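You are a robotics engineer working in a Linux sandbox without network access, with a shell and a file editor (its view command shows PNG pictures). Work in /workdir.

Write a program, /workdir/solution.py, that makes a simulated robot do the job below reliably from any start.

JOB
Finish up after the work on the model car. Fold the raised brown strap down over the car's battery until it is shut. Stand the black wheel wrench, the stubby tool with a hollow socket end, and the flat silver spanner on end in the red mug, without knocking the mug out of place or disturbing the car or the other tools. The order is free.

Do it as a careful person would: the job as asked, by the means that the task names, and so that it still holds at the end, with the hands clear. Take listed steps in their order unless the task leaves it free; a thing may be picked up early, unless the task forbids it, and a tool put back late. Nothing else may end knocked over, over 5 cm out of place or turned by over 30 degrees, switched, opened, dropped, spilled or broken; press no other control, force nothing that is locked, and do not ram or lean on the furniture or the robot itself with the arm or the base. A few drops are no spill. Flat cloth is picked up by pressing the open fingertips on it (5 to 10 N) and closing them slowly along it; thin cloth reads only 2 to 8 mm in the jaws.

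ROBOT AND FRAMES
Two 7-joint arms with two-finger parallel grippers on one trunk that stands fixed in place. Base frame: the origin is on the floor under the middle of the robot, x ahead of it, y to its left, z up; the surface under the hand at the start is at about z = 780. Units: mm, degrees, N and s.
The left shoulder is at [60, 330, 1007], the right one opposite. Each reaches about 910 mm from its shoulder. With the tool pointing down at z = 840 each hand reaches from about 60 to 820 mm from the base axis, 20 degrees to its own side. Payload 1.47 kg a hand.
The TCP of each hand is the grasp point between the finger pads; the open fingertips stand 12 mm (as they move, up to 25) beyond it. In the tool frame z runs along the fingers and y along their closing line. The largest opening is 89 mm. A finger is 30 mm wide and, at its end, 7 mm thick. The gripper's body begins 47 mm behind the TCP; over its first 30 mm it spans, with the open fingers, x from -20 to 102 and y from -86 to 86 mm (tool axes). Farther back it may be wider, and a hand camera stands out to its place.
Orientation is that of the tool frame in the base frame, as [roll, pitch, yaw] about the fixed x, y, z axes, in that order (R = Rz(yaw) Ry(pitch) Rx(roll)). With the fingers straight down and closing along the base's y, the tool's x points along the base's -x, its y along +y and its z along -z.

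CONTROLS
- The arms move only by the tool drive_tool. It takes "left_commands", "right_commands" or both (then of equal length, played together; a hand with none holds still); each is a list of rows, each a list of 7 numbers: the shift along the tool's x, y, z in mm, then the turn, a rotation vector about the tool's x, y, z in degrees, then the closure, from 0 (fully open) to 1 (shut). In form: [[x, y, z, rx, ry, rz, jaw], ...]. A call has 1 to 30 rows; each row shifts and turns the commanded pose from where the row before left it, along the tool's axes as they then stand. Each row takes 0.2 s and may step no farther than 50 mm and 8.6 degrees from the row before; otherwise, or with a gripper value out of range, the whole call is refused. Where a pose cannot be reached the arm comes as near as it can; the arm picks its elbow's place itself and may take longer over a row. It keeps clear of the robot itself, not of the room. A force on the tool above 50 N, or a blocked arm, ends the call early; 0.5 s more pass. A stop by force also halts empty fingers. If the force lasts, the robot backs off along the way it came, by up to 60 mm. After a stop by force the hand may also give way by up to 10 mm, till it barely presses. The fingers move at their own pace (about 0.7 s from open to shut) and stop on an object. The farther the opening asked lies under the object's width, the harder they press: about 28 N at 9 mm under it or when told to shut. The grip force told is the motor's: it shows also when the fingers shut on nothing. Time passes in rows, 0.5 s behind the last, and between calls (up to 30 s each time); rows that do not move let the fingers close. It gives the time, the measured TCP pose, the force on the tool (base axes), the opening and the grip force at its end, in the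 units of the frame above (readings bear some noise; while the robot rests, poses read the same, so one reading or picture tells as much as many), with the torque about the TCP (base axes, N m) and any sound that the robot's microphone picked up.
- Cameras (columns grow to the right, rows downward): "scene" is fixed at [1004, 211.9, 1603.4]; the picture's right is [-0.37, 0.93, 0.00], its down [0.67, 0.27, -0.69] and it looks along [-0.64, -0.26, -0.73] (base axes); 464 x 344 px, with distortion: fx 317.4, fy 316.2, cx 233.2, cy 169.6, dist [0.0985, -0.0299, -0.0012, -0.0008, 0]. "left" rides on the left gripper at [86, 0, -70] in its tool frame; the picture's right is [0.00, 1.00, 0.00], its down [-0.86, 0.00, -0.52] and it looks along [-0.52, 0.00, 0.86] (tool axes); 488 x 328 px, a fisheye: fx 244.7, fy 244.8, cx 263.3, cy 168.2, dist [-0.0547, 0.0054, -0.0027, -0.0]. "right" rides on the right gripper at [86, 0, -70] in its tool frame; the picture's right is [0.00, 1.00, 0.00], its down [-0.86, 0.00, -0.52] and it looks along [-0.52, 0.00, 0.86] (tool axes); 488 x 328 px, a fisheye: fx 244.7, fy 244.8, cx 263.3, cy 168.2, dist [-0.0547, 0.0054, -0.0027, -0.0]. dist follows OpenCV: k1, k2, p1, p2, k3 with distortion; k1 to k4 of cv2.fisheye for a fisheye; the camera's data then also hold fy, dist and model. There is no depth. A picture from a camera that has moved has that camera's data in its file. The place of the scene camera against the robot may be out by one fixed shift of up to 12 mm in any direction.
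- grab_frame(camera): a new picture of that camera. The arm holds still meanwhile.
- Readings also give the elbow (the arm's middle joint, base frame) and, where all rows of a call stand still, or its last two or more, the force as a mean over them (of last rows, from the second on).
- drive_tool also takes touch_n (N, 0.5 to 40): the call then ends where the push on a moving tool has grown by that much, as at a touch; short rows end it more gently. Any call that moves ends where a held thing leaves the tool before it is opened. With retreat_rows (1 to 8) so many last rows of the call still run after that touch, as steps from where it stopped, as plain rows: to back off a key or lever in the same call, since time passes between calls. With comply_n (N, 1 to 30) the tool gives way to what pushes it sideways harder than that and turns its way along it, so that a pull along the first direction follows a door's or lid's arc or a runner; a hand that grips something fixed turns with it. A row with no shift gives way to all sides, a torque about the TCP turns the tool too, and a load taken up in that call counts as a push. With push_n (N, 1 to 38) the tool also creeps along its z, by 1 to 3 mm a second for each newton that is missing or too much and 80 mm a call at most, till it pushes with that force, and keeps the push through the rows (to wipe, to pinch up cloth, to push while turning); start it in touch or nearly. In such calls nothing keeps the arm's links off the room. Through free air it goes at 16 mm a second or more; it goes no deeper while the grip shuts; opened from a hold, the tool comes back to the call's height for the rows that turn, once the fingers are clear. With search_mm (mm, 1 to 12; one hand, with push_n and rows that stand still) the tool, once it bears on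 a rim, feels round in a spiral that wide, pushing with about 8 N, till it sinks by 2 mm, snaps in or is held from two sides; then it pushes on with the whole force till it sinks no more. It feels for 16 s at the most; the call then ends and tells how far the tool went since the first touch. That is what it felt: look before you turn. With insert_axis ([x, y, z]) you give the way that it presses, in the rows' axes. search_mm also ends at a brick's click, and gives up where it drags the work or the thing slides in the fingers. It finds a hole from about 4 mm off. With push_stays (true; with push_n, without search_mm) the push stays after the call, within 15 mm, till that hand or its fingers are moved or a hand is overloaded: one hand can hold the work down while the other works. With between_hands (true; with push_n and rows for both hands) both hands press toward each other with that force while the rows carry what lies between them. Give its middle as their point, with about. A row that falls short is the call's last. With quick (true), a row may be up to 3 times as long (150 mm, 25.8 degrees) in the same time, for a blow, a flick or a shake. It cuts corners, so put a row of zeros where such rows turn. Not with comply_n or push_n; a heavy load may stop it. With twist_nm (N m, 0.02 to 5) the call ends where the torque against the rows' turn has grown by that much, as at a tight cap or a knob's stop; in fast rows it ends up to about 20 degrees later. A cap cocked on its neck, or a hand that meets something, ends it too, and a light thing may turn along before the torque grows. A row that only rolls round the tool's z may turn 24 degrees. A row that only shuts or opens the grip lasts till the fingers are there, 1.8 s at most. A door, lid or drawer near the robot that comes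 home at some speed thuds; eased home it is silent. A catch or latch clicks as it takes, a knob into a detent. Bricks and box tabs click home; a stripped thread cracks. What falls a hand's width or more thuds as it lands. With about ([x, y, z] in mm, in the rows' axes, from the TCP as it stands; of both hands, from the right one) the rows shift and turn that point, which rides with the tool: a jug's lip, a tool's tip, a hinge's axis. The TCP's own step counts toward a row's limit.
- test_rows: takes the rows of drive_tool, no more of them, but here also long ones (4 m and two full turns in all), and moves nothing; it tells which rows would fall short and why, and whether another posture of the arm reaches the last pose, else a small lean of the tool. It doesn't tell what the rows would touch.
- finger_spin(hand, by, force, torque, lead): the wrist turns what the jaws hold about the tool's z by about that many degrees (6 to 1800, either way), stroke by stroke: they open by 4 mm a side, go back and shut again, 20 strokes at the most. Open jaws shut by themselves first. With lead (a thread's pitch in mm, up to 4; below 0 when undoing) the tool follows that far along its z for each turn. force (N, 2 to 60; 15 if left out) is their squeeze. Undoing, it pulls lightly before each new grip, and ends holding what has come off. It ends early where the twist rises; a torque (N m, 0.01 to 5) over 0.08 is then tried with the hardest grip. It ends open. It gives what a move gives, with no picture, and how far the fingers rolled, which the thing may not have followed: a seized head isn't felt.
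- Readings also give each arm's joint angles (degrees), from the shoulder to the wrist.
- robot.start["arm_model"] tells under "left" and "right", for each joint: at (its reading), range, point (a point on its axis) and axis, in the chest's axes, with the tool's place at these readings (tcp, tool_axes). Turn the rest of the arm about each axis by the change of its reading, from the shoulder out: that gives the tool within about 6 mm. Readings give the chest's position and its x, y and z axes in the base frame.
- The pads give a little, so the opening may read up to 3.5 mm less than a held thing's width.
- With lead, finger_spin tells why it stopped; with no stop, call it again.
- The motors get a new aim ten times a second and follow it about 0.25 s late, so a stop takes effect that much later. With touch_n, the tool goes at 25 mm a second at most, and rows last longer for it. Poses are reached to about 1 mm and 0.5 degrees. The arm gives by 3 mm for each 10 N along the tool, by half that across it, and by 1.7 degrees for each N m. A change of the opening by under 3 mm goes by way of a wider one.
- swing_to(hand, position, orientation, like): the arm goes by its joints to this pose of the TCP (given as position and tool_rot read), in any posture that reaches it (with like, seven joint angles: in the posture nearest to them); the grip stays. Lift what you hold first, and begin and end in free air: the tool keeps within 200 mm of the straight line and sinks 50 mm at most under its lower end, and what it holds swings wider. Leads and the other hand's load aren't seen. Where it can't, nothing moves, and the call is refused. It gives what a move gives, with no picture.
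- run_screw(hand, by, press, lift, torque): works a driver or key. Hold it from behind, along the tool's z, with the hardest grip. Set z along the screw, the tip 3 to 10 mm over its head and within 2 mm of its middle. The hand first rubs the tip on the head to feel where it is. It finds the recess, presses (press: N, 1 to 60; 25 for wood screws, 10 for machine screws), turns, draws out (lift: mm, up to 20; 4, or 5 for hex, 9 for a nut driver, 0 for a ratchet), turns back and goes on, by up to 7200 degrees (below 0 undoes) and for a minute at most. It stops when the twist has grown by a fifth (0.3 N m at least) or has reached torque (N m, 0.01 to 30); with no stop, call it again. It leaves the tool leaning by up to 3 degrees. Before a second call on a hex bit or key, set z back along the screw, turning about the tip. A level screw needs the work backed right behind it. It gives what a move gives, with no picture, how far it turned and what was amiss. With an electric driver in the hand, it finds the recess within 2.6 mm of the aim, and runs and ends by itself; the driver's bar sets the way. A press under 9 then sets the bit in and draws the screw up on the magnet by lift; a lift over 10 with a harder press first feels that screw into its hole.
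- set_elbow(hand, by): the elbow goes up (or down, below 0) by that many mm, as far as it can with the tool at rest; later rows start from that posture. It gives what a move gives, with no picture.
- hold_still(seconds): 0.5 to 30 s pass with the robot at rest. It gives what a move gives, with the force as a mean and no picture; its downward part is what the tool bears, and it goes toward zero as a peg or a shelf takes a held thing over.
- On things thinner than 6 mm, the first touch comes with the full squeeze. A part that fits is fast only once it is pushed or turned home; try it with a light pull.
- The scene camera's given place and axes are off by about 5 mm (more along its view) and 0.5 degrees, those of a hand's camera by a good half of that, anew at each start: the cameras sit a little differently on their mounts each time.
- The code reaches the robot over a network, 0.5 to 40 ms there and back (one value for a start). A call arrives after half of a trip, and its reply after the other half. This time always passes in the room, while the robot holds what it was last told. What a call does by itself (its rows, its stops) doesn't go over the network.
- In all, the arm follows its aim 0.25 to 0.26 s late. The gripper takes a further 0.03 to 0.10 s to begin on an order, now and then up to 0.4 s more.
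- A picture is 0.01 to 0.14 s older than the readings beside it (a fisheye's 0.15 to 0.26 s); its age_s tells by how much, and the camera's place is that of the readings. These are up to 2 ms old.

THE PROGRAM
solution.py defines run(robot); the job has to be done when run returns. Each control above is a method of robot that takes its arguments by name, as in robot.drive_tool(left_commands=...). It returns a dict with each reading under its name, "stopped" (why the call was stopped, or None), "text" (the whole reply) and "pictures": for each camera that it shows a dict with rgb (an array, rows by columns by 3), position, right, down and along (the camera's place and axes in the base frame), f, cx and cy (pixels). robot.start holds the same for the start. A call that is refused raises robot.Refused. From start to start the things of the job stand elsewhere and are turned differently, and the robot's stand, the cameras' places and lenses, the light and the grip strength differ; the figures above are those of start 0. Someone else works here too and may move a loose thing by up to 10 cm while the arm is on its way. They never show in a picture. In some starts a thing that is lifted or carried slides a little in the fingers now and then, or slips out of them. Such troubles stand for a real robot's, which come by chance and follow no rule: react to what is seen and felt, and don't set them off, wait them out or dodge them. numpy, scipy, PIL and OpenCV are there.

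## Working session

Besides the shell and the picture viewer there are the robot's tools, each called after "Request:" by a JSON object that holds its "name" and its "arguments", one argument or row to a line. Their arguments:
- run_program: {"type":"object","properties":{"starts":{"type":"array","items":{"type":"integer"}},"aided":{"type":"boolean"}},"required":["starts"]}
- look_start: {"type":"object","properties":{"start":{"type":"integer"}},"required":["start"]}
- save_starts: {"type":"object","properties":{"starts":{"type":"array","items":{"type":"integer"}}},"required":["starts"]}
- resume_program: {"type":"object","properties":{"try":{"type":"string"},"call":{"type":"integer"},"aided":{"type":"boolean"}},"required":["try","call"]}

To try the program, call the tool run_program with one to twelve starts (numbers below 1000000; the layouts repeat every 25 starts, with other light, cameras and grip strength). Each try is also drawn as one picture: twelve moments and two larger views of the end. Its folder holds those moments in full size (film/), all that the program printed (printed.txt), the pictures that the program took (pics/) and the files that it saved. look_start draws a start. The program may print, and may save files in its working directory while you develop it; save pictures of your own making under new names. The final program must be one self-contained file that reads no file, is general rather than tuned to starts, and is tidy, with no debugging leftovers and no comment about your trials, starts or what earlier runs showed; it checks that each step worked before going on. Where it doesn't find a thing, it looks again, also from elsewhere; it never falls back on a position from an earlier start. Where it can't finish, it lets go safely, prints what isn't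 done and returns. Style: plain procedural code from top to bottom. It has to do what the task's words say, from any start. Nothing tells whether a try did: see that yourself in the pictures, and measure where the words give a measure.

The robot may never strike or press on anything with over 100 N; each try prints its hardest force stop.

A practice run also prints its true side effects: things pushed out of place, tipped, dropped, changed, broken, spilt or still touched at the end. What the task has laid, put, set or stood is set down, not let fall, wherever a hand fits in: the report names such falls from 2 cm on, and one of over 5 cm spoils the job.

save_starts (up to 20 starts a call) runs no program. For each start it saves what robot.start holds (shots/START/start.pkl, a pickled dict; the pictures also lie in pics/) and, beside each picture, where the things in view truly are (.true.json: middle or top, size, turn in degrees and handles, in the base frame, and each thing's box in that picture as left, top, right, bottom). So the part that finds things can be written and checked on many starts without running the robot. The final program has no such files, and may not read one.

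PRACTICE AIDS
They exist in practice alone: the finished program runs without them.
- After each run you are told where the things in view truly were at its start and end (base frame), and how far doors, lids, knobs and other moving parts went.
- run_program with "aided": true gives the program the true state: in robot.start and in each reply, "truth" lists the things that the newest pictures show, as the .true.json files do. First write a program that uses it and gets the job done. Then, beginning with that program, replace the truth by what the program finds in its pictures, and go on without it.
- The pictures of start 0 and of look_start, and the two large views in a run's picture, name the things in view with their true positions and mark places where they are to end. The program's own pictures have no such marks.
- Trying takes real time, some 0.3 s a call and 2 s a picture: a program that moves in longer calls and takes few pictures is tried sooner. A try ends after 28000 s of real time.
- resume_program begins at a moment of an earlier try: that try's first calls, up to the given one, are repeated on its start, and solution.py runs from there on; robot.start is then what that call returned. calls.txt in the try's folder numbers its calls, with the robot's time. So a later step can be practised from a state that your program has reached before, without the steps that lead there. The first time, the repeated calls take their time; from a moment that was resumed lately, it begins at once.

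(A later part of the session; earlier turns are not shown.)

```bash
cd /workdir; mkdir -p dev view; cat > dev/summ.py <<'E'
import json,pickle,numpy as np,cv2
names={}
for s in range(25):
    th={}
    for c in ('scene','left','right'):
        for t in json.load(open(f'shots/{s}/pics/000_{c}.true.json'))['things']:
            th.setdefault(t['name'],t)
    d=pickle.load(open(f'shots/{s}/start.pkl','rb'))
    print('---',s,d['left_position'],d['right_position'],d['pictures']['scene']['position'],d['chest position'])
    for n,t in th.items():
        if any(k in n for k in('tyre','knuckle','pad',)) or n.endswith('wheel'): continue
        print('   ',n,{k:v for k,v in t.items() if k not in('name','box','moves')})
E
python3 dev/summ.py
```

```text
--- 0 [367.7, 135.1, 1211.4] [364.0, -144.5, 1183.9] [1004.   211.9 1603.4] [-0.1, -0.1, 1006.7]
    wheel wrench {'centre': [413.0, -136.0, 793.0], 'size': [126.0, 26.0, 26.0], 'yaw': 171.0, 'tilt': 0, 'foot_top_z': [780.0, 806.0]}
    mug {'centre': [231.0, 15.0, 827.0], 'size': [116.0, 78.0, 95.0], 'yaw': 82.0, 'tilt': 0, 'foot_top_z': [780.0, 875.0], 'handles': [[239.0, 68.0, 835.0]]}
    car stand {'centre': [742.0, 34.0, 818.0], 'size': [155.0, 126.0, 70.0], 'yaw': -90.0, 'tilt': 0, 'foot_top_z': [783.0, 853.0]}
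    spanner {'centre': [428.0, 19.0, 784.0], 'size': [174.0, 30.0, 9.0], 'yaw': -107.0, 'tilt': 1, 'foot_top_z': [778.0, 789.0], 'handles': [[427.0, 18.0, 784.0]]}
    left battery strap {'centre': [703.0, -58.0, 953.0], 'handles': [[703.0, -38.0, 994.0]], 'axis': [1.0, 0.0, 0.0], 'pivot': [703.0, -99.0, 880.0], 'now': 60.0, 'shut_open': [0.0, 100.0]}
    marker pen {'centre': [290.0, 230.0, 789.0], 'size': [135.0, 20.0, 18.0], 'yaw': -90.0, 'tilt': 0, 'foot_top_z': [780.0, 798.0]}
--- 1 [367.9, 134.1, 1218.9] [339.1, -195.6, 1200.0] [1229.1 -333.5 1903. ] [0.1, 0.0, 1007.0]
    wheel wrench {'centre': [383.0, -315.0, 793.0], 'size': [126.0, 26.0, 26.0], 'yaw': -97.0, 'tilt': 0, 'foot_top_z': [780.0, 806.0]}
    mug {'centre': [247.0, -137.0, 827.0], 'size': [116.0, 78.0, 95.0], 'yaw': -36.0, 'tilt': 0, 'foot_top_z': [780.0, 875.0], 'handles': [[291.0, -168.0, 835.0]]}
    car stand {'centre': [742.0, 84.0, 818.0], 'size': [155.0, 126.0, 70.0], 'yaw': -90.0, 'tilt': 0, 'foot_top_z': [783.0, 853.0]}
    spanner {'centre': [361.0, 25.0, 784.0], 'size': [174.0, 30.0, 9.0], 'yaw': 84.0, 'tilt': 1, 'foot_top_z': [778.0, 789.0], 'handles': [[362.0, 26.0, 784.0]]}
    left battery strap {'centre': [704.0, -8.0, 953.0], 'handles': [[704.0, 12.0, 994.0]], 'axis': [1.0, 0.0, 0.0], 'pivot': [703.0, -49.0, 880.0], 'now': 60.0, 'shut_open': [0.0, 100.0]}
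--- 2 [373.9, 116.4, 1224.8] [347.2, -181.0, 1213.4] [1055.   332.3 2037.7] [0.1, -0.1, 1007.1]
    wheel wrench {'centre': [250.0, -278.0, 793.0], 'size': [126.0, 26.0, 26.0], 'yaw': -40.0, 'tilt': 0, 'foot_top_z': [780.0, 806.0]}
    mug {'centre': [344.0, -26.0, 827.0], 'size': [116.0, 78.0, 95.0], 'yaw': 77.0, 'tilt': 0, 'foot_top_z': [780.0, 875.0], 'handles': [[356.0, 27.0, 835.0]]}
    car stand {'centre': [742.0, 34.0, 818.0], 'size': [155.0, 126.0, 70.0], 'yaw': -90.0, 'tilt': 0, 'foot_top_z': [783.0, 853.0]}
    spanner {'centre': [407.0, 224.0, 784.0], 'size': [174.0, 30.0, 9.0], 'yaw': -133.0, 'tilt': 1, 'foot_top_z': [778.0, 789.0], 'handles': [[406.0, 224.0, 784.0]]}
    left battery strap {'centre': [703.0, -58.0, 953.0], 'handles': [[703.0, -38.0, 994.0]], 'axis': [1.0, 0.0, 0.0], 'pivot': [703.0, -99.0, 880.0], 'now': 60.0, 'shut_open': [0.0, 100.0]}
--- 3 [383.8, 76.4, 1203.5] [349.7, -176.3, 1168.1] [1095.6 -542.4 1501.6] [0.0, 0.3, 1007.1]
    wheel wrench {'centre': [375.0, -397.0, 793.0], 'size': [126.0, 26.0, 26.0], 'yaw': -53.0, 'tilt': 0, 'foot_top_z': [780.0, 806.0]}
    mug {'centre': [393.0, -106.0, 827.0], 'size': [116.0, 78.0, 95.0], 'yaw': -115.0, 'tilt': 0, 'foot_top_z': [780.0, 875.0], 'handles': [[371.0, -155.0, 835.0]]}
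    car stand {'centre': [792.0, -16.0, 818.0], 'size': [155.0, 126.0, 70.0], 'yaw': -90.0, 'tilt': 0, 'foot_top_z': [783.0, 853.0]}
    spanner {'centre': [514.0, 236.0, 784.0], 'size': [174.0, 30.0, 9.0], 'yaw': 104.0, 'tilt': 1, 'foot_top_z': [778.0, 789.0], 'handles': [[515.0, 237.0, 784.0]]}
    left battery strap {'centre': [753.0, -108.0, 953.0], 'handles': [[753.0, -88.0, 994.0]], 'axis': [1.0, 0.0, 0.0], 'pivot': [753.0, -149.0, 880.0], 'now': 60.0, 'shut_open': [0.0, 100.0]}
    marker pen {'centre': [340.0, 180.0, 789.0], 'size': [135.0, 20.0, 18.0], 'yaw': -90.0, 'tilt': 0, 'foot_top_z': [780.0, 798.0]}
--- 4 [347.4, 180.5, 1152.7] [371.5, -123.7, 1231.2] [ 817.6  570.9 1646.7] [-0.0, 0.1, 1007.1]
    wheel wrench {'centre': [385.0, -281.0, 793.0], 'size': [126.0, 26.0, 26.0], 'yaw': -90.0, 'tilt': 0, 'foot_top_z': [780.0, 806.0]}
    mug {'centre': [324.0, -102.0, 827.0], 'size': [116.0, 78.0, 95.0], 'yaw': -59.0, 'tilt': 0, 'foot_top_z': [780.0, 875.0], 'handles': [[352.0, -148.0, 835.0]]}
    car stand {'centre': [792.0, 84.0, 818.0], 'size': [155.0, 126.0, 70.0], 'yaw': -90.0, 'tilt': 0, 'foot_top_z': [783.0, 853.0]}
    spanner {'centre': [453.0, 336.0, 784.0], 'size': [174.0, 30.0, 9.0], 'yaw': 114.0, 'tilt': 1, 'foot_top_z': [778.0, 789.0], 'handles': [[453.0, 337.0, 784.0]]}
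    left battery strap {'centre': [754.0, -8.0, 953.0], 'handles': [[754.0, 12.0, 994.0]], 'axis': [1.0, 0.0, 0.0], 'pivot': [753.0, -49.0, 880.0], 'now': 60.0, 'shut_open': [0.0, 100.0]}
    marker pen {'centre': [340.0, 280.0, 789.0], 'size': [135.0, 20.0, 18.0], 'yaw': -90.0, 'tilt': 0, 'foot_top_z': [780.0, 798.0]}
--- 5 [340.6, 193.5, 1159.5] [369.1, -131.1, 1231.9] [1640.9  254.1 1461.4] [-0.2, -0.0, 1007.0]
    wheel wrench {'centre': [328.0, -95.0, 793.0], 'size': [126.0, 26.0, 26.0], 'yaw': 90.0, 'tilt': 0, 'foot_top_z': [780.0, 806.0]}
    mug {'centre': [384.0, 41.0, 827.0], 'size': [116.0, 78.0, 95.0], 'yaw': -1.0, 'tilt': 0, 'foot_top_z': [780.0, 875.0], 'handles': [[438.0, 40.0, 835.0]]}
    car stand {'centre': [792.0, -16.0, 818.0], 'size': [155.0, 126.0, 70.0], 'yaw': -90.0, 'tilt': 0, 'foot_top_z': [783.0, 853.0]}
    spanner {'centre': [376.0, 344.0, 784.0], 'size': [174.0, 30.0, 9.0], 'yaw': -61.0, 'tilt': 1, 'foot_top_z': [778.0, 789.0], 'handles': [[376.0, 343.0, 784.0]]}
    left battery strap {'centre': [753.0, -108.0, 953.0], 'handles': [[753.0, -88.0, 994.0]], 'axis': [1.0, 0.0, 0.0], 'pivot': [753.0, -149.0, 880.0], 'now': 60.0, 'shut_open': [0.0, 100.0]}
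    marker pen {'centre': [340.0, 180.0, 789.0], 'size': [135.0, 20.0, 18.0], 'yaw': -90.0, 'tilt': 0, 'foot_top_z': [780.0, 798.0]}
--- 6 [347.4, 181.1, 1143.7] [359.3, -156.4, 1216.2] [1154.9 -175.1 1494. ] [0.2, -0.0, 1007.0]
    wheel wrench {'centre': [282.0, -90.0, 793.0], 'size': [126.0, 26.0, 26.0], 'yaw': -108.0, 'tilt': 0, 'foot_top_z': [780.0, 806.0]}
    mug {'centre': [420.0, -205.0, 827.0], 'size': [116.0, 78.0, 95.0], 'yaw': 19.0, 'tilt': 0, 'foot_top_z': [780.0, 875.0], 'handles': [[471.0, -188.0, 835.0]]}
    car stand {'centre': [792.0, 34.0, 818.0], 'size': [155.0, 126.0, 70.0], 'yaw': -90.0, 'tilt': 0, 'foot_top_z': [783.0, 853.0]}
    spanner {'centre': [460.0, 435.0, 784.0], 'size': [174.0, 30.0, 9.0], 'yaw': -93.0, 'tilt': 1, 'foot_top_z': [778.0, 789.0], 'handles': [[459.0, 434.0, 784.0]]}
    left battery strap {'centre': [753.0, -58.0, 953.0], 'handles': [[753.0, -38.0, 994.0]], 'axis': [1.0, 0.0, 0.0], 'pivot': [753.0, -99.0, 880.0], 'now': 60.0, 'shut_open': [0.0, 100.0]}
    marker pen {'centre': [340.0, 230.0, 789.0], 'size': [135.0, 20.0, 18.0], 'yaw': -90.0, 'tilt': 0, 'foot_top_z': [780.0, 798.0]}
    rear left wheel nut {'centre': [650.0, -126.0, 880.0], 'size': [20.0, 17.0, 6.0], 'yaw': -90.0, 'tilt': 90, 'foot_top_z': [871.0, 889.0]}
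--- 7 [364.6, 142.9, 1169.3] [370.3, -127.4, 1210.0] [1203.1  103.8 1488.2] [0.2, 0.0, 1007.0]
    wheel wrench {'centre': [270.0, -265.0, 793.0], 'size': [126.0, 26.0, 26.0], 'yaw': -167.0, 'tilt': 0, 'foot_top_z': [780.0, 806.0]}
    mug {'centre': [305.0, 27.0, 827.0], 'size': [116.0, 78.0, 95.0], 'yaw': -70.0, 'tilt': 0, 'foot_top_z': [780.0, 875.0], 'handles': [[323.0, -23.0, 835.0]]}
    car stand {'centre': [792.0, 84.0, 818.0], 'size': [155.0, 126.0, 70.0], 'yaw': -90.0, 'tilt': 0, 'foot_top_z': [783.0, 853.0]}
    spanner {'centre': [476.0, 128.0, 784.0], 'size': [174.0, 30.0, 9.0], 'yaw': 115.0, 'tilt': 1, 'foot_top_z': [778.0, 789.0], 'handles': [[476.0, 129.0, 784.0]]}
    left battery strap {'centre': [754.0, -8.0, 953.0], 'handles': [[754.0, 12.0, 994.0]], 'axis': [1.0, 0.0, 0.0], 'pivot': [753.0, -49.0, 880.0], 'now': 60.0, 'shut_open': [0.0, 100.0]}
    marker pen {'centre': [340.0, 280.0, 789.0], 'size': [135.0, 20.0, 18.0], 'yaw': -90.0, 'tilt': 0, 'foot_top_z': [780.0, 798.0]}
--- 8 [365.2, 141.3, 1155.6] [358.5, -157.3, 1155.7] [1036.5  110.7 1730.3] [-0.1, -0.1, 1007.0]
    wheel wrench {'centre': [472.0, -302.0, 793.0], 'size': [126.0, 26.0, 26.0], 'yaw': 16.0, 'tilt': 0, 'foot_top_z': [780.0, 806.0]}
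    mug {'centre': [370.0, -138.0, 827.0], 'size': [116.0, 78.0, 95.0], 'yaw': -168.0, 'tilt': 0, 'foot_top_z': [780.0, 875.0], 'handles': [[318.0, -150.0, 835.0]]}
    car stand {'centre': [792.0, 34.0, 818.0], 'size': [155.0, 126.0, 70.0], 'yaw': -90.0, 'tilt': 0, 'foot_top_z': [783.0, 853.0]}
    spanner {'centre': [443.0, 369.0, 784.0], 'size': [174.0, 30.0, 9.0], 'yaw': 65.0, 'tilt': 1, 'foot_top_z': [778.0, 789.0], 'handles': [[444.0, 369.0, 784.0]]}
    left battery strap {'centre': [753.0, -58.0, 953.0], 'handles': [[753.0, -38.0, 994.0]], 'axis': [1.0, 0.0, 0.0], 'pivot': [753.0, -99.0, 880.0], 'now': 60.0, 'shut_open': [0.0, 100.0]}
    marker pen {'centre': [340.0, 230.0, 789.0], 'size': [135.0, 20.0, 18.0], 'yaw': -90.0, 'tilt': 0, 'foot_top_z': [780.0, 798.0]}
    front left wheel nut {'centre': [650.0, 204.0, 880.0], 'size': [20.0, 17.0, 6.0], 'yaw': -90.0, 'tilt': 90, 'foot_top_z': [871.0, 888.0]}
--- 9 [340.8, 192.8, 1217.8] [374.6, -114.2, 1196.5] [1042.5  455.2 1473.1] [0.1, -0.1, 1007.0]
    wheel wrench {'centre': [232.0, -11.0, 793.0], 'size': [126.0, 26.0, 26.0], 'yaw': 84.0, 'tilt': 0, 'foot_top_z': [780.0, 806.0]}
    mug {'centre': [417.0, 81.0, 827.0], 'size': [116.0, 78.0, 95.0], 'yaw': -180.0, 'tilt': 0, 'foot_top_z': [780.0, 875.0], 'handles': [[364.0, 80.0, 835.0]]}
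    car stand {'centre': [742.0, 84.0, 818.0], 'size': [155.0, 126.0, 70.0], 'yaw': -90.0, 'tilt': 0, 'foot_top_z': [783.0, 853.0]}
    spanner {'centre': [403.0, 218.0, 784.0], 'size': [174.0, 30.0, 9.0], 'yaw': -158.0, 'tilt': 1, 'foot_top_z': [778.0, 789.0], 'handles': [[402.0, 218.0, 784.0]]}
    left battery strap {'centre': [704.0, -8.0, 953.0], 'handles': [[704.0, 12.0, 994.0]], 'axis': [1.0, 0.0, 0.0], 'pivot': [703.0, -49.0, 880.0], 'now': 60.0, 'shut_open': [0.0, 100.0]}
    marker pen {'centre': [290.0, 280.0, 789.0], 'size': [135.0, 20.0, 18.0], 'yaw': -90.0, 'tilt': 0, 'foot_top_z': [780.0, 798.0]}
--- 10 [365.1, 140.9, 1130.3] [340.9, -192.8, 1232.4] [1023.7   43.8 1708.8] [0.1, 0.1, 1007.2]
    wheel wrench {'centre': [400.0, -303.0, 793.0], 'size': [126.0, 26.0, 26.0], 'yaw': -141.0, 'tilt': 0, 'foot_top_z': [780.0, 806.0]}
    mug {'centre': [360.0, -134.0, 827.0], 'size': [116.0, 78.0, 95.0], 'yaw': 67.0, 'tilt': 0, 'foot_top_z': [780.0, 875.0], 'handles': [[381.0, -84.0, 835.0]]}
    car stand {'centre': [792.0, -16.0, 818.0], 'size': [155.0, 126.0, 70.0], 'yaw': -90.0, 'tilt': 0, 'foot_top_z': [783.0, 853.0]}
    spanner {'centre': [469.0, 323.0, 784.0], 'size': [174.0, 30.0, 9.0], 'yaw': -27.0, 'tilt': 1, 'foot_top_z': [778.0, 789.0], 'handles': [[469.0, 322.0, 784.0]]}
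    left battery strap {'centre': [753.0, -108.0, 953.0], 'handles': [[753.0, -88.0, 994.0]], 'axis': [1.0, 0.0, 0.0], 'pivot': [753.0, -149.0, 880.0], 'now': 60.0, 'shut_open': [0.0, 100.0]}
    marker pen {'centre': [340.0, 180.0, 789.0], 'size': [135.0, 20.0, 18.0], 'yaw': -90.0, 'tilt': 0, 'foot_top_z': [780.0, 798.0]}
--- 11 [361.7, 150.1, 1152.0] [364.0, -144.1, 1193.2] [1241.4 -663.8 1759.7] [-0.1, -0.1, 1006.9]
    wheel wrench {'centre': [434.0, -400.0, 793.0], 'size': [126.0, 26.0, 26.0], 'yaw': -56.0, 'tilt': 0, 'foot_top_z': [780.0, 806.0]}
    mug {'centre': [333.0, 73.0, 827.0], 'size': [116.0, 78.0, 95.0], 'yaw': -179.0, 'tilt': 0, 'foot_top_z': [780.0, 875.0], 'handles': [[280.0, 71.0, 835.0]]}
    car stand {'centre': [742.0, 34.0, 818.0], 'size': [155.0, 126.0, 70.0], 'yaw': -90.0, 'tilt': 0, 'foot_top_z': [783.0, 853.0]}
    spanner {'centre': [432.0, 218.0, 784.0], 'size': [174.0, 30.0, 9.0], 'yaw': -120.0, 'tilt': 1, 'foot_top_z': [778.0, 789.0], 'handles': [[431.0, 218.0, 784.0]]}
    left battery strap {'centre': [703.0, -58.0, 953.0], 'handles': [[703.0, -38.0, 994.0]], 'axis': [1.0, 0.0, 0.0], 'pivot': [703.0, -99.0, 880.0], 'now': 60.0, 'shut_open': [0.0, 100.0]}
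    front left wheel nut {'centre': [600.0, 204.0, 880.0], 'size': [20.0, 17.0, 6.0], 'yaw': -90.0, 'tilt': 90, 'foot_top_z': [871.0, 888.0]}
    marker pen {'centre': [290.0, 230.0, 789.0], 'size': [135.0, 20.0, 18.0], 'yaw': -90.0, 'tilt': 0, 'foot_top_z': [780.0, 798.0]}
    rear left wheel nut {'centre': [600.0, -126.0, 880.0], 'size': [20.0, 17.0, 6.0], 'yaw': -90.0, 'tilt': 90, 'foot_top_z': [871.0, 889.0]}
    motor fan rotor {'centre': [679.0, 100.0, 876.0], 'axis': [1.0, 0.0, 0.0], 'pivot': [679.0, 100.0, 876.0], 'now': 0.0, 'shut_open': [0.0, 360.0]}
--- 12 [382.4, 85.1, 1221.7] [345.7, -184.2, 1182.4] [1078.4  171.2 1616.9] [0.0, 0.2, 1007.0]
    wheel wrench {'centre': [441.0, -235.0, 793.0], 'size': [126.0, 26.0, 26.0], 'yaw': -136.0, 'tilt': 0, 'foot_top_z': [780.0, 806.0]}
    mug {'centre': [280.0, -179.0, 827.0], 'size': [116.0, 78.0, 95.0], 'yaw': -70.0, 'tilt': 0, 'foot_top_z': [780.0, 875.0], 'handles': [[298.0, -229.0, 835.0]]}
    car stand {'centre': [792.0, -16.0, 818.0], 'size': [155.0, 126.0, 70.0], 'yaw': -90.0, 'tilt': 0, 'foot_top_z': [783.0, 853.0]}
    spanner {'centre': [426.0, 207.0, 784.0], 'size': [174.0, 30.0, 9.0], 'yaw': -79.0, 'tilt': 1, 'foot_top_z': [778.0, 789.0], 'handles': [[426.0, 206.0, 784.0]]}
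    left battery strap {'centre': [753.0, -108.0, 953.0], 'handles': [[753.0, -88.0, 994.0]], 'axis': [1.0, 0.0, 0.0], 'pivot': [753.0, -149.0, 880.0], 'now': 60.0, 'shut_open': [0.0, 100.0]}
    front left wheel nut {'centre': [650.0, 154.0, 880.0], 'size': [20.0, 17.0, 6.0], 'yaw': -90.0, 'tilt': 90, 'foot_top_z': [871.0, 888.0]}
    marker pen {'centre': [340.0, 180.0, 789.0], 'size': [135.0, 20.0, 18.0], 'yaw': -90.0, 'tilt': 0, 'foot_top_z': [780.0, 798.0]}
--- 13 [348.1, 179.5, 1158.3] [375.0, -112.1, 1180.8] [1082.9 -142.5 1622.8] [0.0, -0.1, 1007.1]
    wheel wrench {'centre': [209.0, -206.0, 793.0], 'size': [126.0, 26.0, 26.0], 'yaw': -94.0, 'tilt': 0, 'foot_top_z': [780.0, 806.0]}
    mug {'centre': [321.0, -120.0, 827.0], 'size': [116.0, 78.0, 95.0], 'yaw': -162.0, 'tilt': 0, 'foot_top_z': [780.0, 875.0], 'handles': [[270.0, -136.0, 835.0]]}
    car stand {'centre': [742.0, 84.0, 818.0], 'size': [155.0, 126.0, 70.0], 'yaw': -90.0, 'tilt': 0, 'foot_top_z': [783.0, 853.0]}
    spanner {'centre': [348.0, 331.0, 784.0], 'size': [174.0, 30.0, 9.0], 'yaw': -103.0, 'tilt': 1, 'foot_top_z': [778.0, 789.0], 'handles': [[347.0, 330.0, 784.0]]}
    left battery strap {'centre': [704.0, -8.0, 953.0], 'handles': [[704.0, 12.0, 994.0]], 'axis': [1.0, 0.0, 0.0], 'pivot': [703.0, -49.0, 880.0], 'now': 60.0, 'shut_open': [0.0, 100.0]}
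    front left wheel nut {'centre': [600.0, 254.0, 880.0], 'size': [20.0, 17.0, 6.0], 'yaw': -90.0, 'tilt': 90, 'foot_top_z': [871.0, 888.0]}
    marker pen {'centre': [290.0, 280.0, 789.0], 'size': [135.0, 20.0, 18.0], 'yaw': -90.0, 'tilt': 0, 'foot_top_z': [780.0, 798.0]}
    motor fan rotor {'centre': [679.0, 150.0, 876.0], 'axis': [1.0, 0.0, 0.0], 'pivot': [679.0, 150.0, 876.0], 'now': 0.0, 'shut_open': [0.0, 360.0]}
    black battery plug {'centre': [689.0, 96.0, 888.0], 'size': [10.0, 14.0, 17.0], 'yaw': -90.0, 'tilt': 0, 'foot_top_z': [879.0, 896.0]}
--- 14 [373.8, 116.5, 1227.8] [365.7, -139.9, 1226.8] [ 955.8  671.6 1443.8] [0.0, 0.0, 1006.9]
    wheel wrench {'centre': [296.0, -223.0, 793.0], 'size': [126.0, 26.0, 26.0], 'yaw': 30.0, 'tilt': 0, 'foot_top_z': [780.0, 806.0]}
    mug {'centre': [324.0, -9.0, 827.0], 'size': [116.0, 78.0, 95.0], 'yaw': -162.0, 'tilt': 0, 'foot_top_z': [780.0, 875.0], 'handles': [[273.0, -25.0, 835.0]]}
    car stand {'centre': [792.0, -16.0, 818.0], 'size': [155.0, 126.0, 70.0], 'yaw': -90.0, 'tilt': 0, 'foot_top_z': [783.0, 853.0]}
    spanner {'centre': [404.0, 266.0, 784.0], 'size': [174.0, 30.0, 9.0], 'yaw': -99.0, 'tilt': 1, 'foot_top_z': [778.0, 789.0], 'handles': [[403.0, 265.0, 784.0]]}
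    left battery strap {'centre': [753.0, -108.0, 953.0], 'handles': [[753.0, -88.0, 994.0]], 'axis': [1.0, 0.0, 0.0], 'pivot': [753.0, -149.0, 880.0], 'now': 60.0, 'shut_open': [0.0, 100.0]}
    marker pen {'centre': [340.0, 180.0, 789.0], 'size': [135.0, 20.0, 18.0], 'yaw': -90.0, 'tilt': 0, 'foot_top_z': [780.0, 798.0]}
--- 15 [372.2, 121.5, 1216.3] [359.8, -155.0, 1226.8] [1311.   -90.6 1190.8] [-0.1, 0.1, 1007.0]
    wheel wrench {'centre': [416.0, -225.0, 793.0], 'size': [126.0, 26.0, 26.0], 'yaw': -130.0, 'tilt': 0, 'foot_top_z': [780.0, 806.0]}
    mug {'centre': [493.0, 9.0, 827.0], 'size': [116.0, 78.0, 95.0], 'yaw': 97.0, 'tilt': 0, 'foot_top_z': [780.0, 875.0], 'handles': [[487.0, 62.0, 835.0]]}
    car stand {'centre': [792.0, 34.0, 818.0], 'size': [155.0, 126.0, 70.0], 'yaw': -90.0, 'tilt': 0, 'foot_top_z': [783.0, 853.0]}
    spanner {'centre': [323.0, 104.0, 784.0], 'size': [174.0, 30.0, 9.0], 'yaw': -161.0, 'tilt': 1, 'foot_top_z': [778.0, 789.0], 'handles': [[322.0, 104.0, 784.0]]}
    left battery strap {'centre': [753.0, -58.0, 953.0], 'handles': [[753.0, -38.0, 994.0]], 'axis': [1.0, 0.0, 0.0], 'pivot': [753.0, -99.0, 880.0], 'now': 60.0, 'shut_open': [0.0, 100.0]}
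    marker pen {'centre': [340.0, 230.0, 789.0], 'size': [135.0, 20.0, 18.0], 'yaw': -90.0, 'tilt': 0, 'foot_top_z': [780.0, 798.0]}
--- 16 [365.9, 139.1, 1218.3] [332.9, -206.0, 1185.2] [ 704.1  541.3 1540.4] [0.0, 0.1, 1007.0]
    wheel wrench {'centre': [430.0, -115.0, 793.0], 'size': [126.0, 26.0, 26.0], 'yaw': 57.0, 'tilt': 0, 'foot_top_z': [780.0, 806.0]}
    mug {'centre': [319.0, -175.0, 827.0], 'size': [116.0, 78.0, 95.0], 'yaw': -106.0, 'tilt': 0, 'foot_top_z': [780.0, 875.0], 'handles': [[305.0, -227.0, 835.0]]}
    car stand {'centre': [742.0, 34.0, 818.0], 'size': [155.0, 126.0, 70.0], 'yaw': -90.0, 'tilt': 0, 'foot_top_z': [783.0, 853.0]}
    spanner {'centre': [324.0, 49.0, 784.0], 'size': [174.0, 30.0, 9.0], 'yaw': 95.0, 'tilt': 1, 'foot_top_z': [778.0, 789.0], 'handles': [[325.0, 50.0, 784.0]]}
    left battery strap {'centre': [703.0, -58.0, 953.0], 'handles': [[703.0, -38.0, 994.0]], 'axis': [1.0, 0.0, 0.0], 'pivot': [703.0, -99.0, 880.0], 'now': 60.0, 'shut_open': [0.0, 100.0]}
    marker pen {'centre': [290.0, 230.0, 789.0], 'size': [135.0, 20.0, 18.0], 'yaw': -90.0, 'tilt': 0, 'foot_top_z': [780.0, 798.0]}
--- 17 [379.4, 97.2, 1170.1] [340.0, -194.1, 1201.6] [1425.6 -140.8 1210.5] [0.0, -0.1, 1007.0]
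    wheel wrench {'centre': [521.0, -409.0, 793.0], 'size': [126.0, 26.0, 26.0], 'yaw': 92.0, 'tilt': 0, 'foot_top_z': [780.0, 806.0]}
    mug {'centre': [475.0, -175.0, 827.0], 'size': [116.0, 78.0, 95.0], 'yaw': -153.0, 'tilt': 0, 'foot_top_z': [780.0, 875.0], 'handles': [[427.0, -199.0, 835.0]]}
    car stand {'centre': [842.0, 34.0, 818.0], 'size': [155.0, 126.0, 70.0], 'yaw': -90.0, 'tilt': 0, 'foot_top_z': [783.0, 853.0]}
    spanner {'centre': [367.0, 111.0, 784.0], 'size': [174.0, 30.0, 9.0], 'yaw': 172.0, 'tilt': 1, 'foot_top_z': [778.0, 789.0], 'handles': [[366.0, 112.0, 784.0]]}
    left battery strap {'centre': [803.0, -58.0, 953.0], 'handles': [[803.0, -38.0, 994.0]], 'axis': [1.0, 0.0, 0.0], 'pivot': [803.0, -99.0, 880.0], 'now': 60.0, 'shut_open': [0.0, 100.0]}
    marker pen {'centre': [390.0, 230.0, 789.0], 'size': [135.0, 20.0, 18.0], 'yaw': -90.0, 'tilt': 0, 'foot_top_z': [780.0, 798.0]}
--- 18 [374.0, 115.9, 1151.7] [351.2, -173.5, 1128.8] [1072.6  264.3 1507.9] [-0.1, 0.1, 1006.9]
    wheel wrench {'centre': [384.0, -361.0, 793.0], 'size': [126.0, 26.0, 26.0], 'yaw': -47.0, 'tilt': 0, 'foot_top_z': [780.0, 806.0]}
    mug {'centre': [308.0, -158.0, 827.0], 'size': [116.0, 78.0, 95.0], 'yaw': 116.0, 'tilt': 0, 'foot_top_z': [780.0, 875.0], 'handles': [[284.0, -110.0, 835.0]]}
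    car stand {'centre': [792.0, -16.0, 818.0], 'size': [155.0, 126.0, 70.0], 'yaw': -90.0, 'tilt': 0, 'foot_top_z': [783.0, 853.0]}
    spanner {'centre': [520.0, 161.0, 784.0], 'size': [174.0, 30.0, 9.0], 'yaw': -95.0, 'tilt': 1, 'foot_top_z': [778.0, 789.0], 'handles': [[519.0, 160.0, 784.0]]}
    left battery strap {'centre': [753.0, -108.0, 953.0], 'handles': [[753.0, -88.0, 994.0]], 'axis': [1.0, 0.0, 0.0], 'pivot': [753.0, -149.0, 880.0], 'now': 60.0, 'shut_open': [0.0, 100.0]}
    marker pen {'centre': [340.0, 180.0, 789.0], 'size': [135.0, 20.0, 18.0], 'yaw': -90.0, 'tilt': 0, 'foot_top_z': [780.0, 798.0]}
    rear left wheel nut {'centre': [650.0, -176.0, 880.0], 'size': [20.0, 17.0, 6.0], 'yaw': -90.0, 'tilt': 90, 'foot_top_z': [871.0, 889.0]}
    front left wheel nut {'centre': [650.0, 154.0, 880.0], 'size': [20.0, 17.0, 6.0], 'yaw': -90.0, 'tilt': 90, 'foot_top_z': [871.0, 888.0]}
--- 19 [357.4, 160.4, 1144.0] [378.6, -99.6, 1129.6] [1351.3  289.1 1341.9] [-0.0, 0.0, 1007.0]
    wheel wrench {'centre': [358.0, -176.0, 793.0], 'size': [126.0, 26.0, 26.0], 'yaw': 140.0, 'tilt': 0, 'foot_top_z': [780.0, 806.0]}
    mug {'centre': [467.0, -67.0, 827.0], 'size': [116.0, 78.0, 95.0], 'yaw': 175.0, 'tilt': 0, 'foot_top_z': [780.0, 875.0], 'handles': [[414.0, -63.0, 835.0]]}
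    car stand {'centre': [792.0, 84.0, 818.0], 'size': [155.0, 126.0, 70.0], 'yaw': -90.0, 'tilt': 0, 'foot_top_z': [783.0, 853.0]}
    spanner {'centre': [445.0, 433.0, 784.0], 'size': [174.0, 30.0, 9.0], 'yaw': 60.0, 'tilt': 1, 'foot_top_z': [778.0, 789.0], 'handles': [[446.0, 433.0, 784.0]]}
    left battery strap {'centre': [754.0, -8.0, 953.0], 'handles': [[754.0, 12.0, 994.0]], 'axis': [1.0, 0.0, 0.0], 'pivot': [753.0, -49.0, 880.0], 'now': 60.0, 'shut_open': [0.0, 100.0]}
    rear left wheel nut {'centre': [650.0, -76.0, 880.0], 'size': [20.0, 17.0, 6.0], 'yaw': -90.0, 'tilt': 90, 'foot_top_z': [871.0, 889.0]}
    marker pen {'centre': [340.0, 280.0, 789.0], 'size': [135.0, 20.0, 18.0], 'yaw': -90.0, 'tilt': 0, 'foot_top_z': [780.0, 798.0]}
    front left wheel nut {'centre': [650.0, 254.0, 880.0], 'size': [20.0, 17.0, 6.0], 'yaw': -90.0, 'tilt': 90, 'foot_top_z': [871.0, 888.0]}
--- 20 [369.0, 130.8, 1144.0] [346.3, -182.7, 1157.0] [1229.   112.9 1224.9] [0.0, -0.1, 1007.0]
    wheel wrench {'centre': [358.0, -293.0, 793.0], 'size': [126.0, 26.0, 26.0], 'yaw': 109.0, 'tilt': 0, 'foot_top_z': [780.0, 806.0]}
    mug {'centre': [251.0, -71.0, 827.0], 'size': [116.0, 78.0, 95.0], 'yaw': -12.0, 'tilt': 0, 'foot_top_z': [780.0, 875.0], 'handles': [[303.0, -81.0, 835.0]]}
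    car stand {'centre': [742.0, 34.0, 818.0], 'size': [155.0, 126.0, 70.0], 'yaw': -90.0, 'tilt': 0, 'foot_top_z': [783.0, 853.0]}
    spanner {'centre': [358.0, 177.0, 784.0], 'size': [174.0, 30.0, 9.0], 'yaw': -81.0, 'tilt': 1, 'foot_top_z': [778.0, 789.0], 'handles': [[357.0, 176.0, 784.0]]}
    left battery strap {'centre': [703.0, -58.0, 953.0], 'handles': [[703.0, -38.0, 994.0]], 'axis': [1.0, 0.0, 0.0], 'pivot': [703.0, -99.0, 880.0], 'now': 60.0, 'shut_open': [0.0, 100.0]}
    front left wheel nut {'centre': [600.0, 204.0, 880.0], 'size': [20.0, 17.0, 6.0], 'yaw': -90.0, 'tilt': 90, 'foot_top_z': [871.0, 888.0]}
    marker pen {'centre': [290.0, 230.0, 789.0], 'size': [135.0, 20.0, 18.0], 'yaw': -90.0, 'tilt': 0, 'foot_top_z': [780.0, 798.0]}
    rear left wheel nut {'centre': [600.0, -126.0, 880.0], 'size': [20.0, 17.0, 6.0], 'yaw': -90.0, 'tilt': 90, 'foot_top_z': [871.0, 889.0]}
    motor fan rotor {'centre': [679.0, 100.0, 876.0], 'axis': [1.0, 0.0, 0.0], 'pivot': [679.0, 100.0, 876.0], 'now': 0.0, 'shut_open': [0.0, 360.0]}
    black battery plug {'centre': [689.0, 46.0, 888.0], 'size': [10.0, 14.0, 17.0], 'yaw': -90.0, 'tilt': 0, 'foot_top_z': [879.0, 896.0]}
--- 21 [347.5, 180.9, 1169.5] [377.6, -104.9, 1152.9] [ -63.1  785.6 1263.1] [0.0, -0.1, 1007.0]
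    wheel wrench {'centre': [430.0, -324.0, 793.0], 'size': [126.0, 26.0, 26.0], 'yaw': 116.0, 'tilt': 0, 'foot_top_z': [780.0, 806.0]}
    mug {'centre': [464.0, -64.0, 827.0], 'size': [116.0, 78.0, 95.0], 'yaw': 55.0, 'tilt': 0, 'foot_top_z': [780.0, 875.0], 'handles': [[495.0, -21.0, 835.0]]}
    car stand {'centre': [842.0, 84.0, 818.0], 'size': [155.0, 126.0, 70.0], 'yaw': -90.0, 'tilt': 0, 'foot_top_z': [783.0, 853.0]}
    spanner {'centre': [512.0, 438.0, 784.0], 'size': [174.0, 30.0, 9.0], 'yaw': -127.0, 'tilt': 1, 'foot_top_z': [778.0, 789.0], 'handles': [[511.0, 438.0, 784.0]]}
    left battery strap {'centre': [804.0, -8.0, 953.0], 'handles': [[804.0, 12.0, 994.0]], 'axis': [1.0, 0.0, 0.0], 'pivot': [803.0, -49.0, 880.0], 'now': 60.0, 'shut_open': [0.0, 100.0]}
    marker pen {'centre': [390.0, 280.0, 789.0], 'size': [135.0, 20.0, 18.0], 'yaw': -90.0, 'tilt': 0, 'foot_top_z': [780.0, 798.0]}
--- 22 [352.1, 171.8, 1145.2] [375.0, -111.4, 1216.7] [1052.6  141.1 1663.2] [-0.1, 0.1, 1006.8]
    wheel wrench {'centre': [342.0, -245.0, 793.0], 'size': [126.0, 26.0, 26.0], 'yaw': -39.0, 'tilt': 0, 'foot_top_z': [780.0, 806.0]}
    mug {'centre': [297.0, -49.0, 827.0], 'size': [116.0, 78.0, 95.0], 'yaw': -126.0, 'tilt': 0, 'foot_top_z': [780.0, 875.0], 'handles': [[266.0, -93.0, 835.0]]}
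    car stand {'centre': [742.0, 35.0, 818.0], 'size': [155.0, 126.0, 70.0], 'yaw': -90.0, 'tilt': 0, 'foot_top_z': [783.0, 853.0]}
    spanner {'centre': [369.0, 347.0, 784.0], 'size': [174.0, 30.0, 9.0], 'yaw': 85.0, 'tilt': 1, 'foot_top_z': [778.0, 789.0], 'handles': [[370.0, 348.0, 784.0]]}
    left battery strap {'centre': [704.0, -58.0, 953.0], 'handles': [[704.0, -38.0, 994.0]], 'axis': [1.0, 0.0, 0.0], 'pivot': [704.0, -99.0, 880.0], 'now': 60.0, 'shut_open': [0.0, 100.0]}
    marker pen {'centre': [290.0, 230.0, 789.0], 'size': [135.0, 20.0, 18.0], 'yaw': -90.0, 'tilt': 0, 'foot_top_z': [780.0, 798.0]}
    rear left wheel nut {'centre': [600.0, -126.0, 880.0], 'size': [20.0, 17.0, 6.0], 'yaw': -90.0, 'tilt': 90, 'foot_top_z': [871.0, 889.0]}
    motor fan rotor {'centre': [679.0, 100.0, 876.0], 'axis': [1.0, 0.0, 0.0], 'pivot': [679.0, 100.0, 876.0], 'now': 0.0, 'shut_open': [0.0, 360.0]}
--- 23 [323.8, 219.9, 1178.4] [377.8, -102.3, 1221.5] [1070.   123.7 1647.5] [-0.1, -0.1, 1006.9]
    wheel wrench {'centre': [221.0, -130.0, 793.0], 'size': [126.0, 26.0, 26.0], 'yaw': 26.0, 'tilt': 0, 'foot_top_z': [780.0, 806.0]}
    mug {'centre': [267.0, 86.0, 827.0], 'size': [116.0, 78.0, 95.0], 'yaw': 59.0, 'tilt': 0, 'foot_top_z': [780.0, 875.0], 'handles': [[295.0, 132.0, 835.0]]}
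    car stand {'centre': [742.0, 84.0, 818.0], 'size': [155.0, 126.0, 70.0], 'yaw': -90.0, 'tilt': 0, 'foot_top_z': [783.0, 853.0]}
    spanner {'centre': [451.0, 296.0, 784.0], 'size': [174.0, 30.0, 9.0], 'yaw': 80.0, 'tilt': 1, 'foot_top_z': [778.0, 789.0], 'handles': [[452.0, 297.0, 784.0]]}
    left battery strap {'centre': [704.0, -8.0, 953.0], 'handles': [[704.0, 12.0, 994.0]], 'axis': [1.0, 0.0, 0.0], 'pivot': [703.0, -49.0, 880.0], 'now': 60.0, 'shut_open': [0.0, 100.0]}
    marker pen {'centre': [290.0, 280.0, 789.0], 'size': [135.0, 20.0, 18.0], 'yaw': -90.0, 'tilt': 0, 'foot_top_z': [780.0, 798.0]}
--- 24 [364.9, 142.2, 1138.0] [328.9, -212.5, 1162.4] [ 954.  -431.  1608.2] [0.1, 0.0, 1007.1]
    wheel wrench {'centre': [300.0, -306.0, 793.0], 'size': [126.0, 26.0, 26.0], 'yaw': 152.0, 'tilt': 0, 'foot_top_z': [780.0, 806.0]}
    mug {'centre': [242.0, -1.0, 827.0], 'size': [116.0, 78.0, 95.0], 'yaw': 117.0, 'tilt': 0, 'foot_top_z': [780.0, 875.0], 'handles': [[217.0, 46.0, 835.0]]}
    car stand {'centre': [742.0, 34.0, 818.0], 'size': [155.0, 126.0, 70.0], 'yaw': -90.0, 'tilt': 0, 'foot_top_z': [783.0, 853.0]}
    spanner {'centre': [411.0, 64.0, 784.0], 'size': [174.0, 30.0, 9.0], 'yaw': 46.0, 'tilt': 1, 'foot_top_z': [778.0, 789.0], 'handles': [[412.0, 64.0, 784.0]]}
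    left battery strap {'centre': [703.0, -58.0, 953.0], 'handles': [[703.0, -38.0, 994.0]], 'axis': [1.0, 0.0, 0.0], 'pivot': [703.0, -99.0, 880.0], 'now': 60.0, 'shut_open': [0.0, 100.0]}
    front left wheel nut {'centre': [600.0, 204.0, 880.0], 'size': [20.0, 17.0, 6.0], 'yaw': -90.0, 'tilt': 90, 'foot_top_z': [871.0, 888.0]}
    marker pen {'centre': [290.0, 230.0, 789.0], 'size': [135.0, 20.0, 18.0], 'yaw': -90.0, 'tilt': 0, 'foot_top_z': [780.0, 798.0]}
    rear left wheel nut {'centre': [600.0, -126.0, 880.0], 'size': [20.0, 17.0, 6.0], 'yaw': -90.0, 'tilt': 90, 'foot_top_z': [871.0, 889.0]}
    motor fan rotor {'centre': [679.0, 100.0, 876.0], 'axis': [1.0, 0.0, 0.0], 'pivot': [679.0, 100.0, 876.0], 'now': 0.0, 'shut_open': [0.0, 360.0]}
```

```bash
cd /workdir; cat > dev/mont.py <<'E'
import sys,cv2,numpy as np
def mont(files,cols,out,scale=1.0,labels=None):
    ims=[cv2.imread(f) if isinstance(f,str) else f for f in files]
    ims=[cv2.resize(i,None,fx=scale,fy=scale,interpolation=cv2.INTER_CUBIC) if scale!=1 else i.copy() for i in ims]
    h=max(i.shape[0] for i in ims);w=max(i.shape[1] for i in ims)
    rows=(len(ims)+cols-1)//cols
    M=np.zeros((rows*h,cols*w,3),np.uint8)
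    for k,i in enumerate(ims):
        if labels: cv2.putText(i,str(labels[k]),(4,16),0,0.55,(0,255,255),2)
        M[k//cols*h:k//cols*h+i.shape[0],k%cols*w:k%cols*w+i.shape[1]]=i
    cv2.imwrite(out,M)
if __name__=='__main__':
    mont(sys.argv[4:],int(sys.argv[2]),sys.argv[1],float(sys.argv[3]))
E
cd dev; python3 -c "
from mont import mont
for c in ('scene','right','left'):
  mont([f'../shots/{s}/pics/000_{c}.png' for s in range(12)],4,f'../view/{c}_a.png',labels=list(range(12)))
  mont([f'../shots/{s}/pics/000_{c}.png' for s in range(12,24)],4,f'../view/{c}_b.png',labels=list(range(12,24)))
mont(['../shots/0/pics/000_scene.png'],1,'../view/s0.png',3.5)
mont(['../shots/0/pics/000_right.png'],1,'../view/r0.png',3.5)
"
```

```text
(no output)
```

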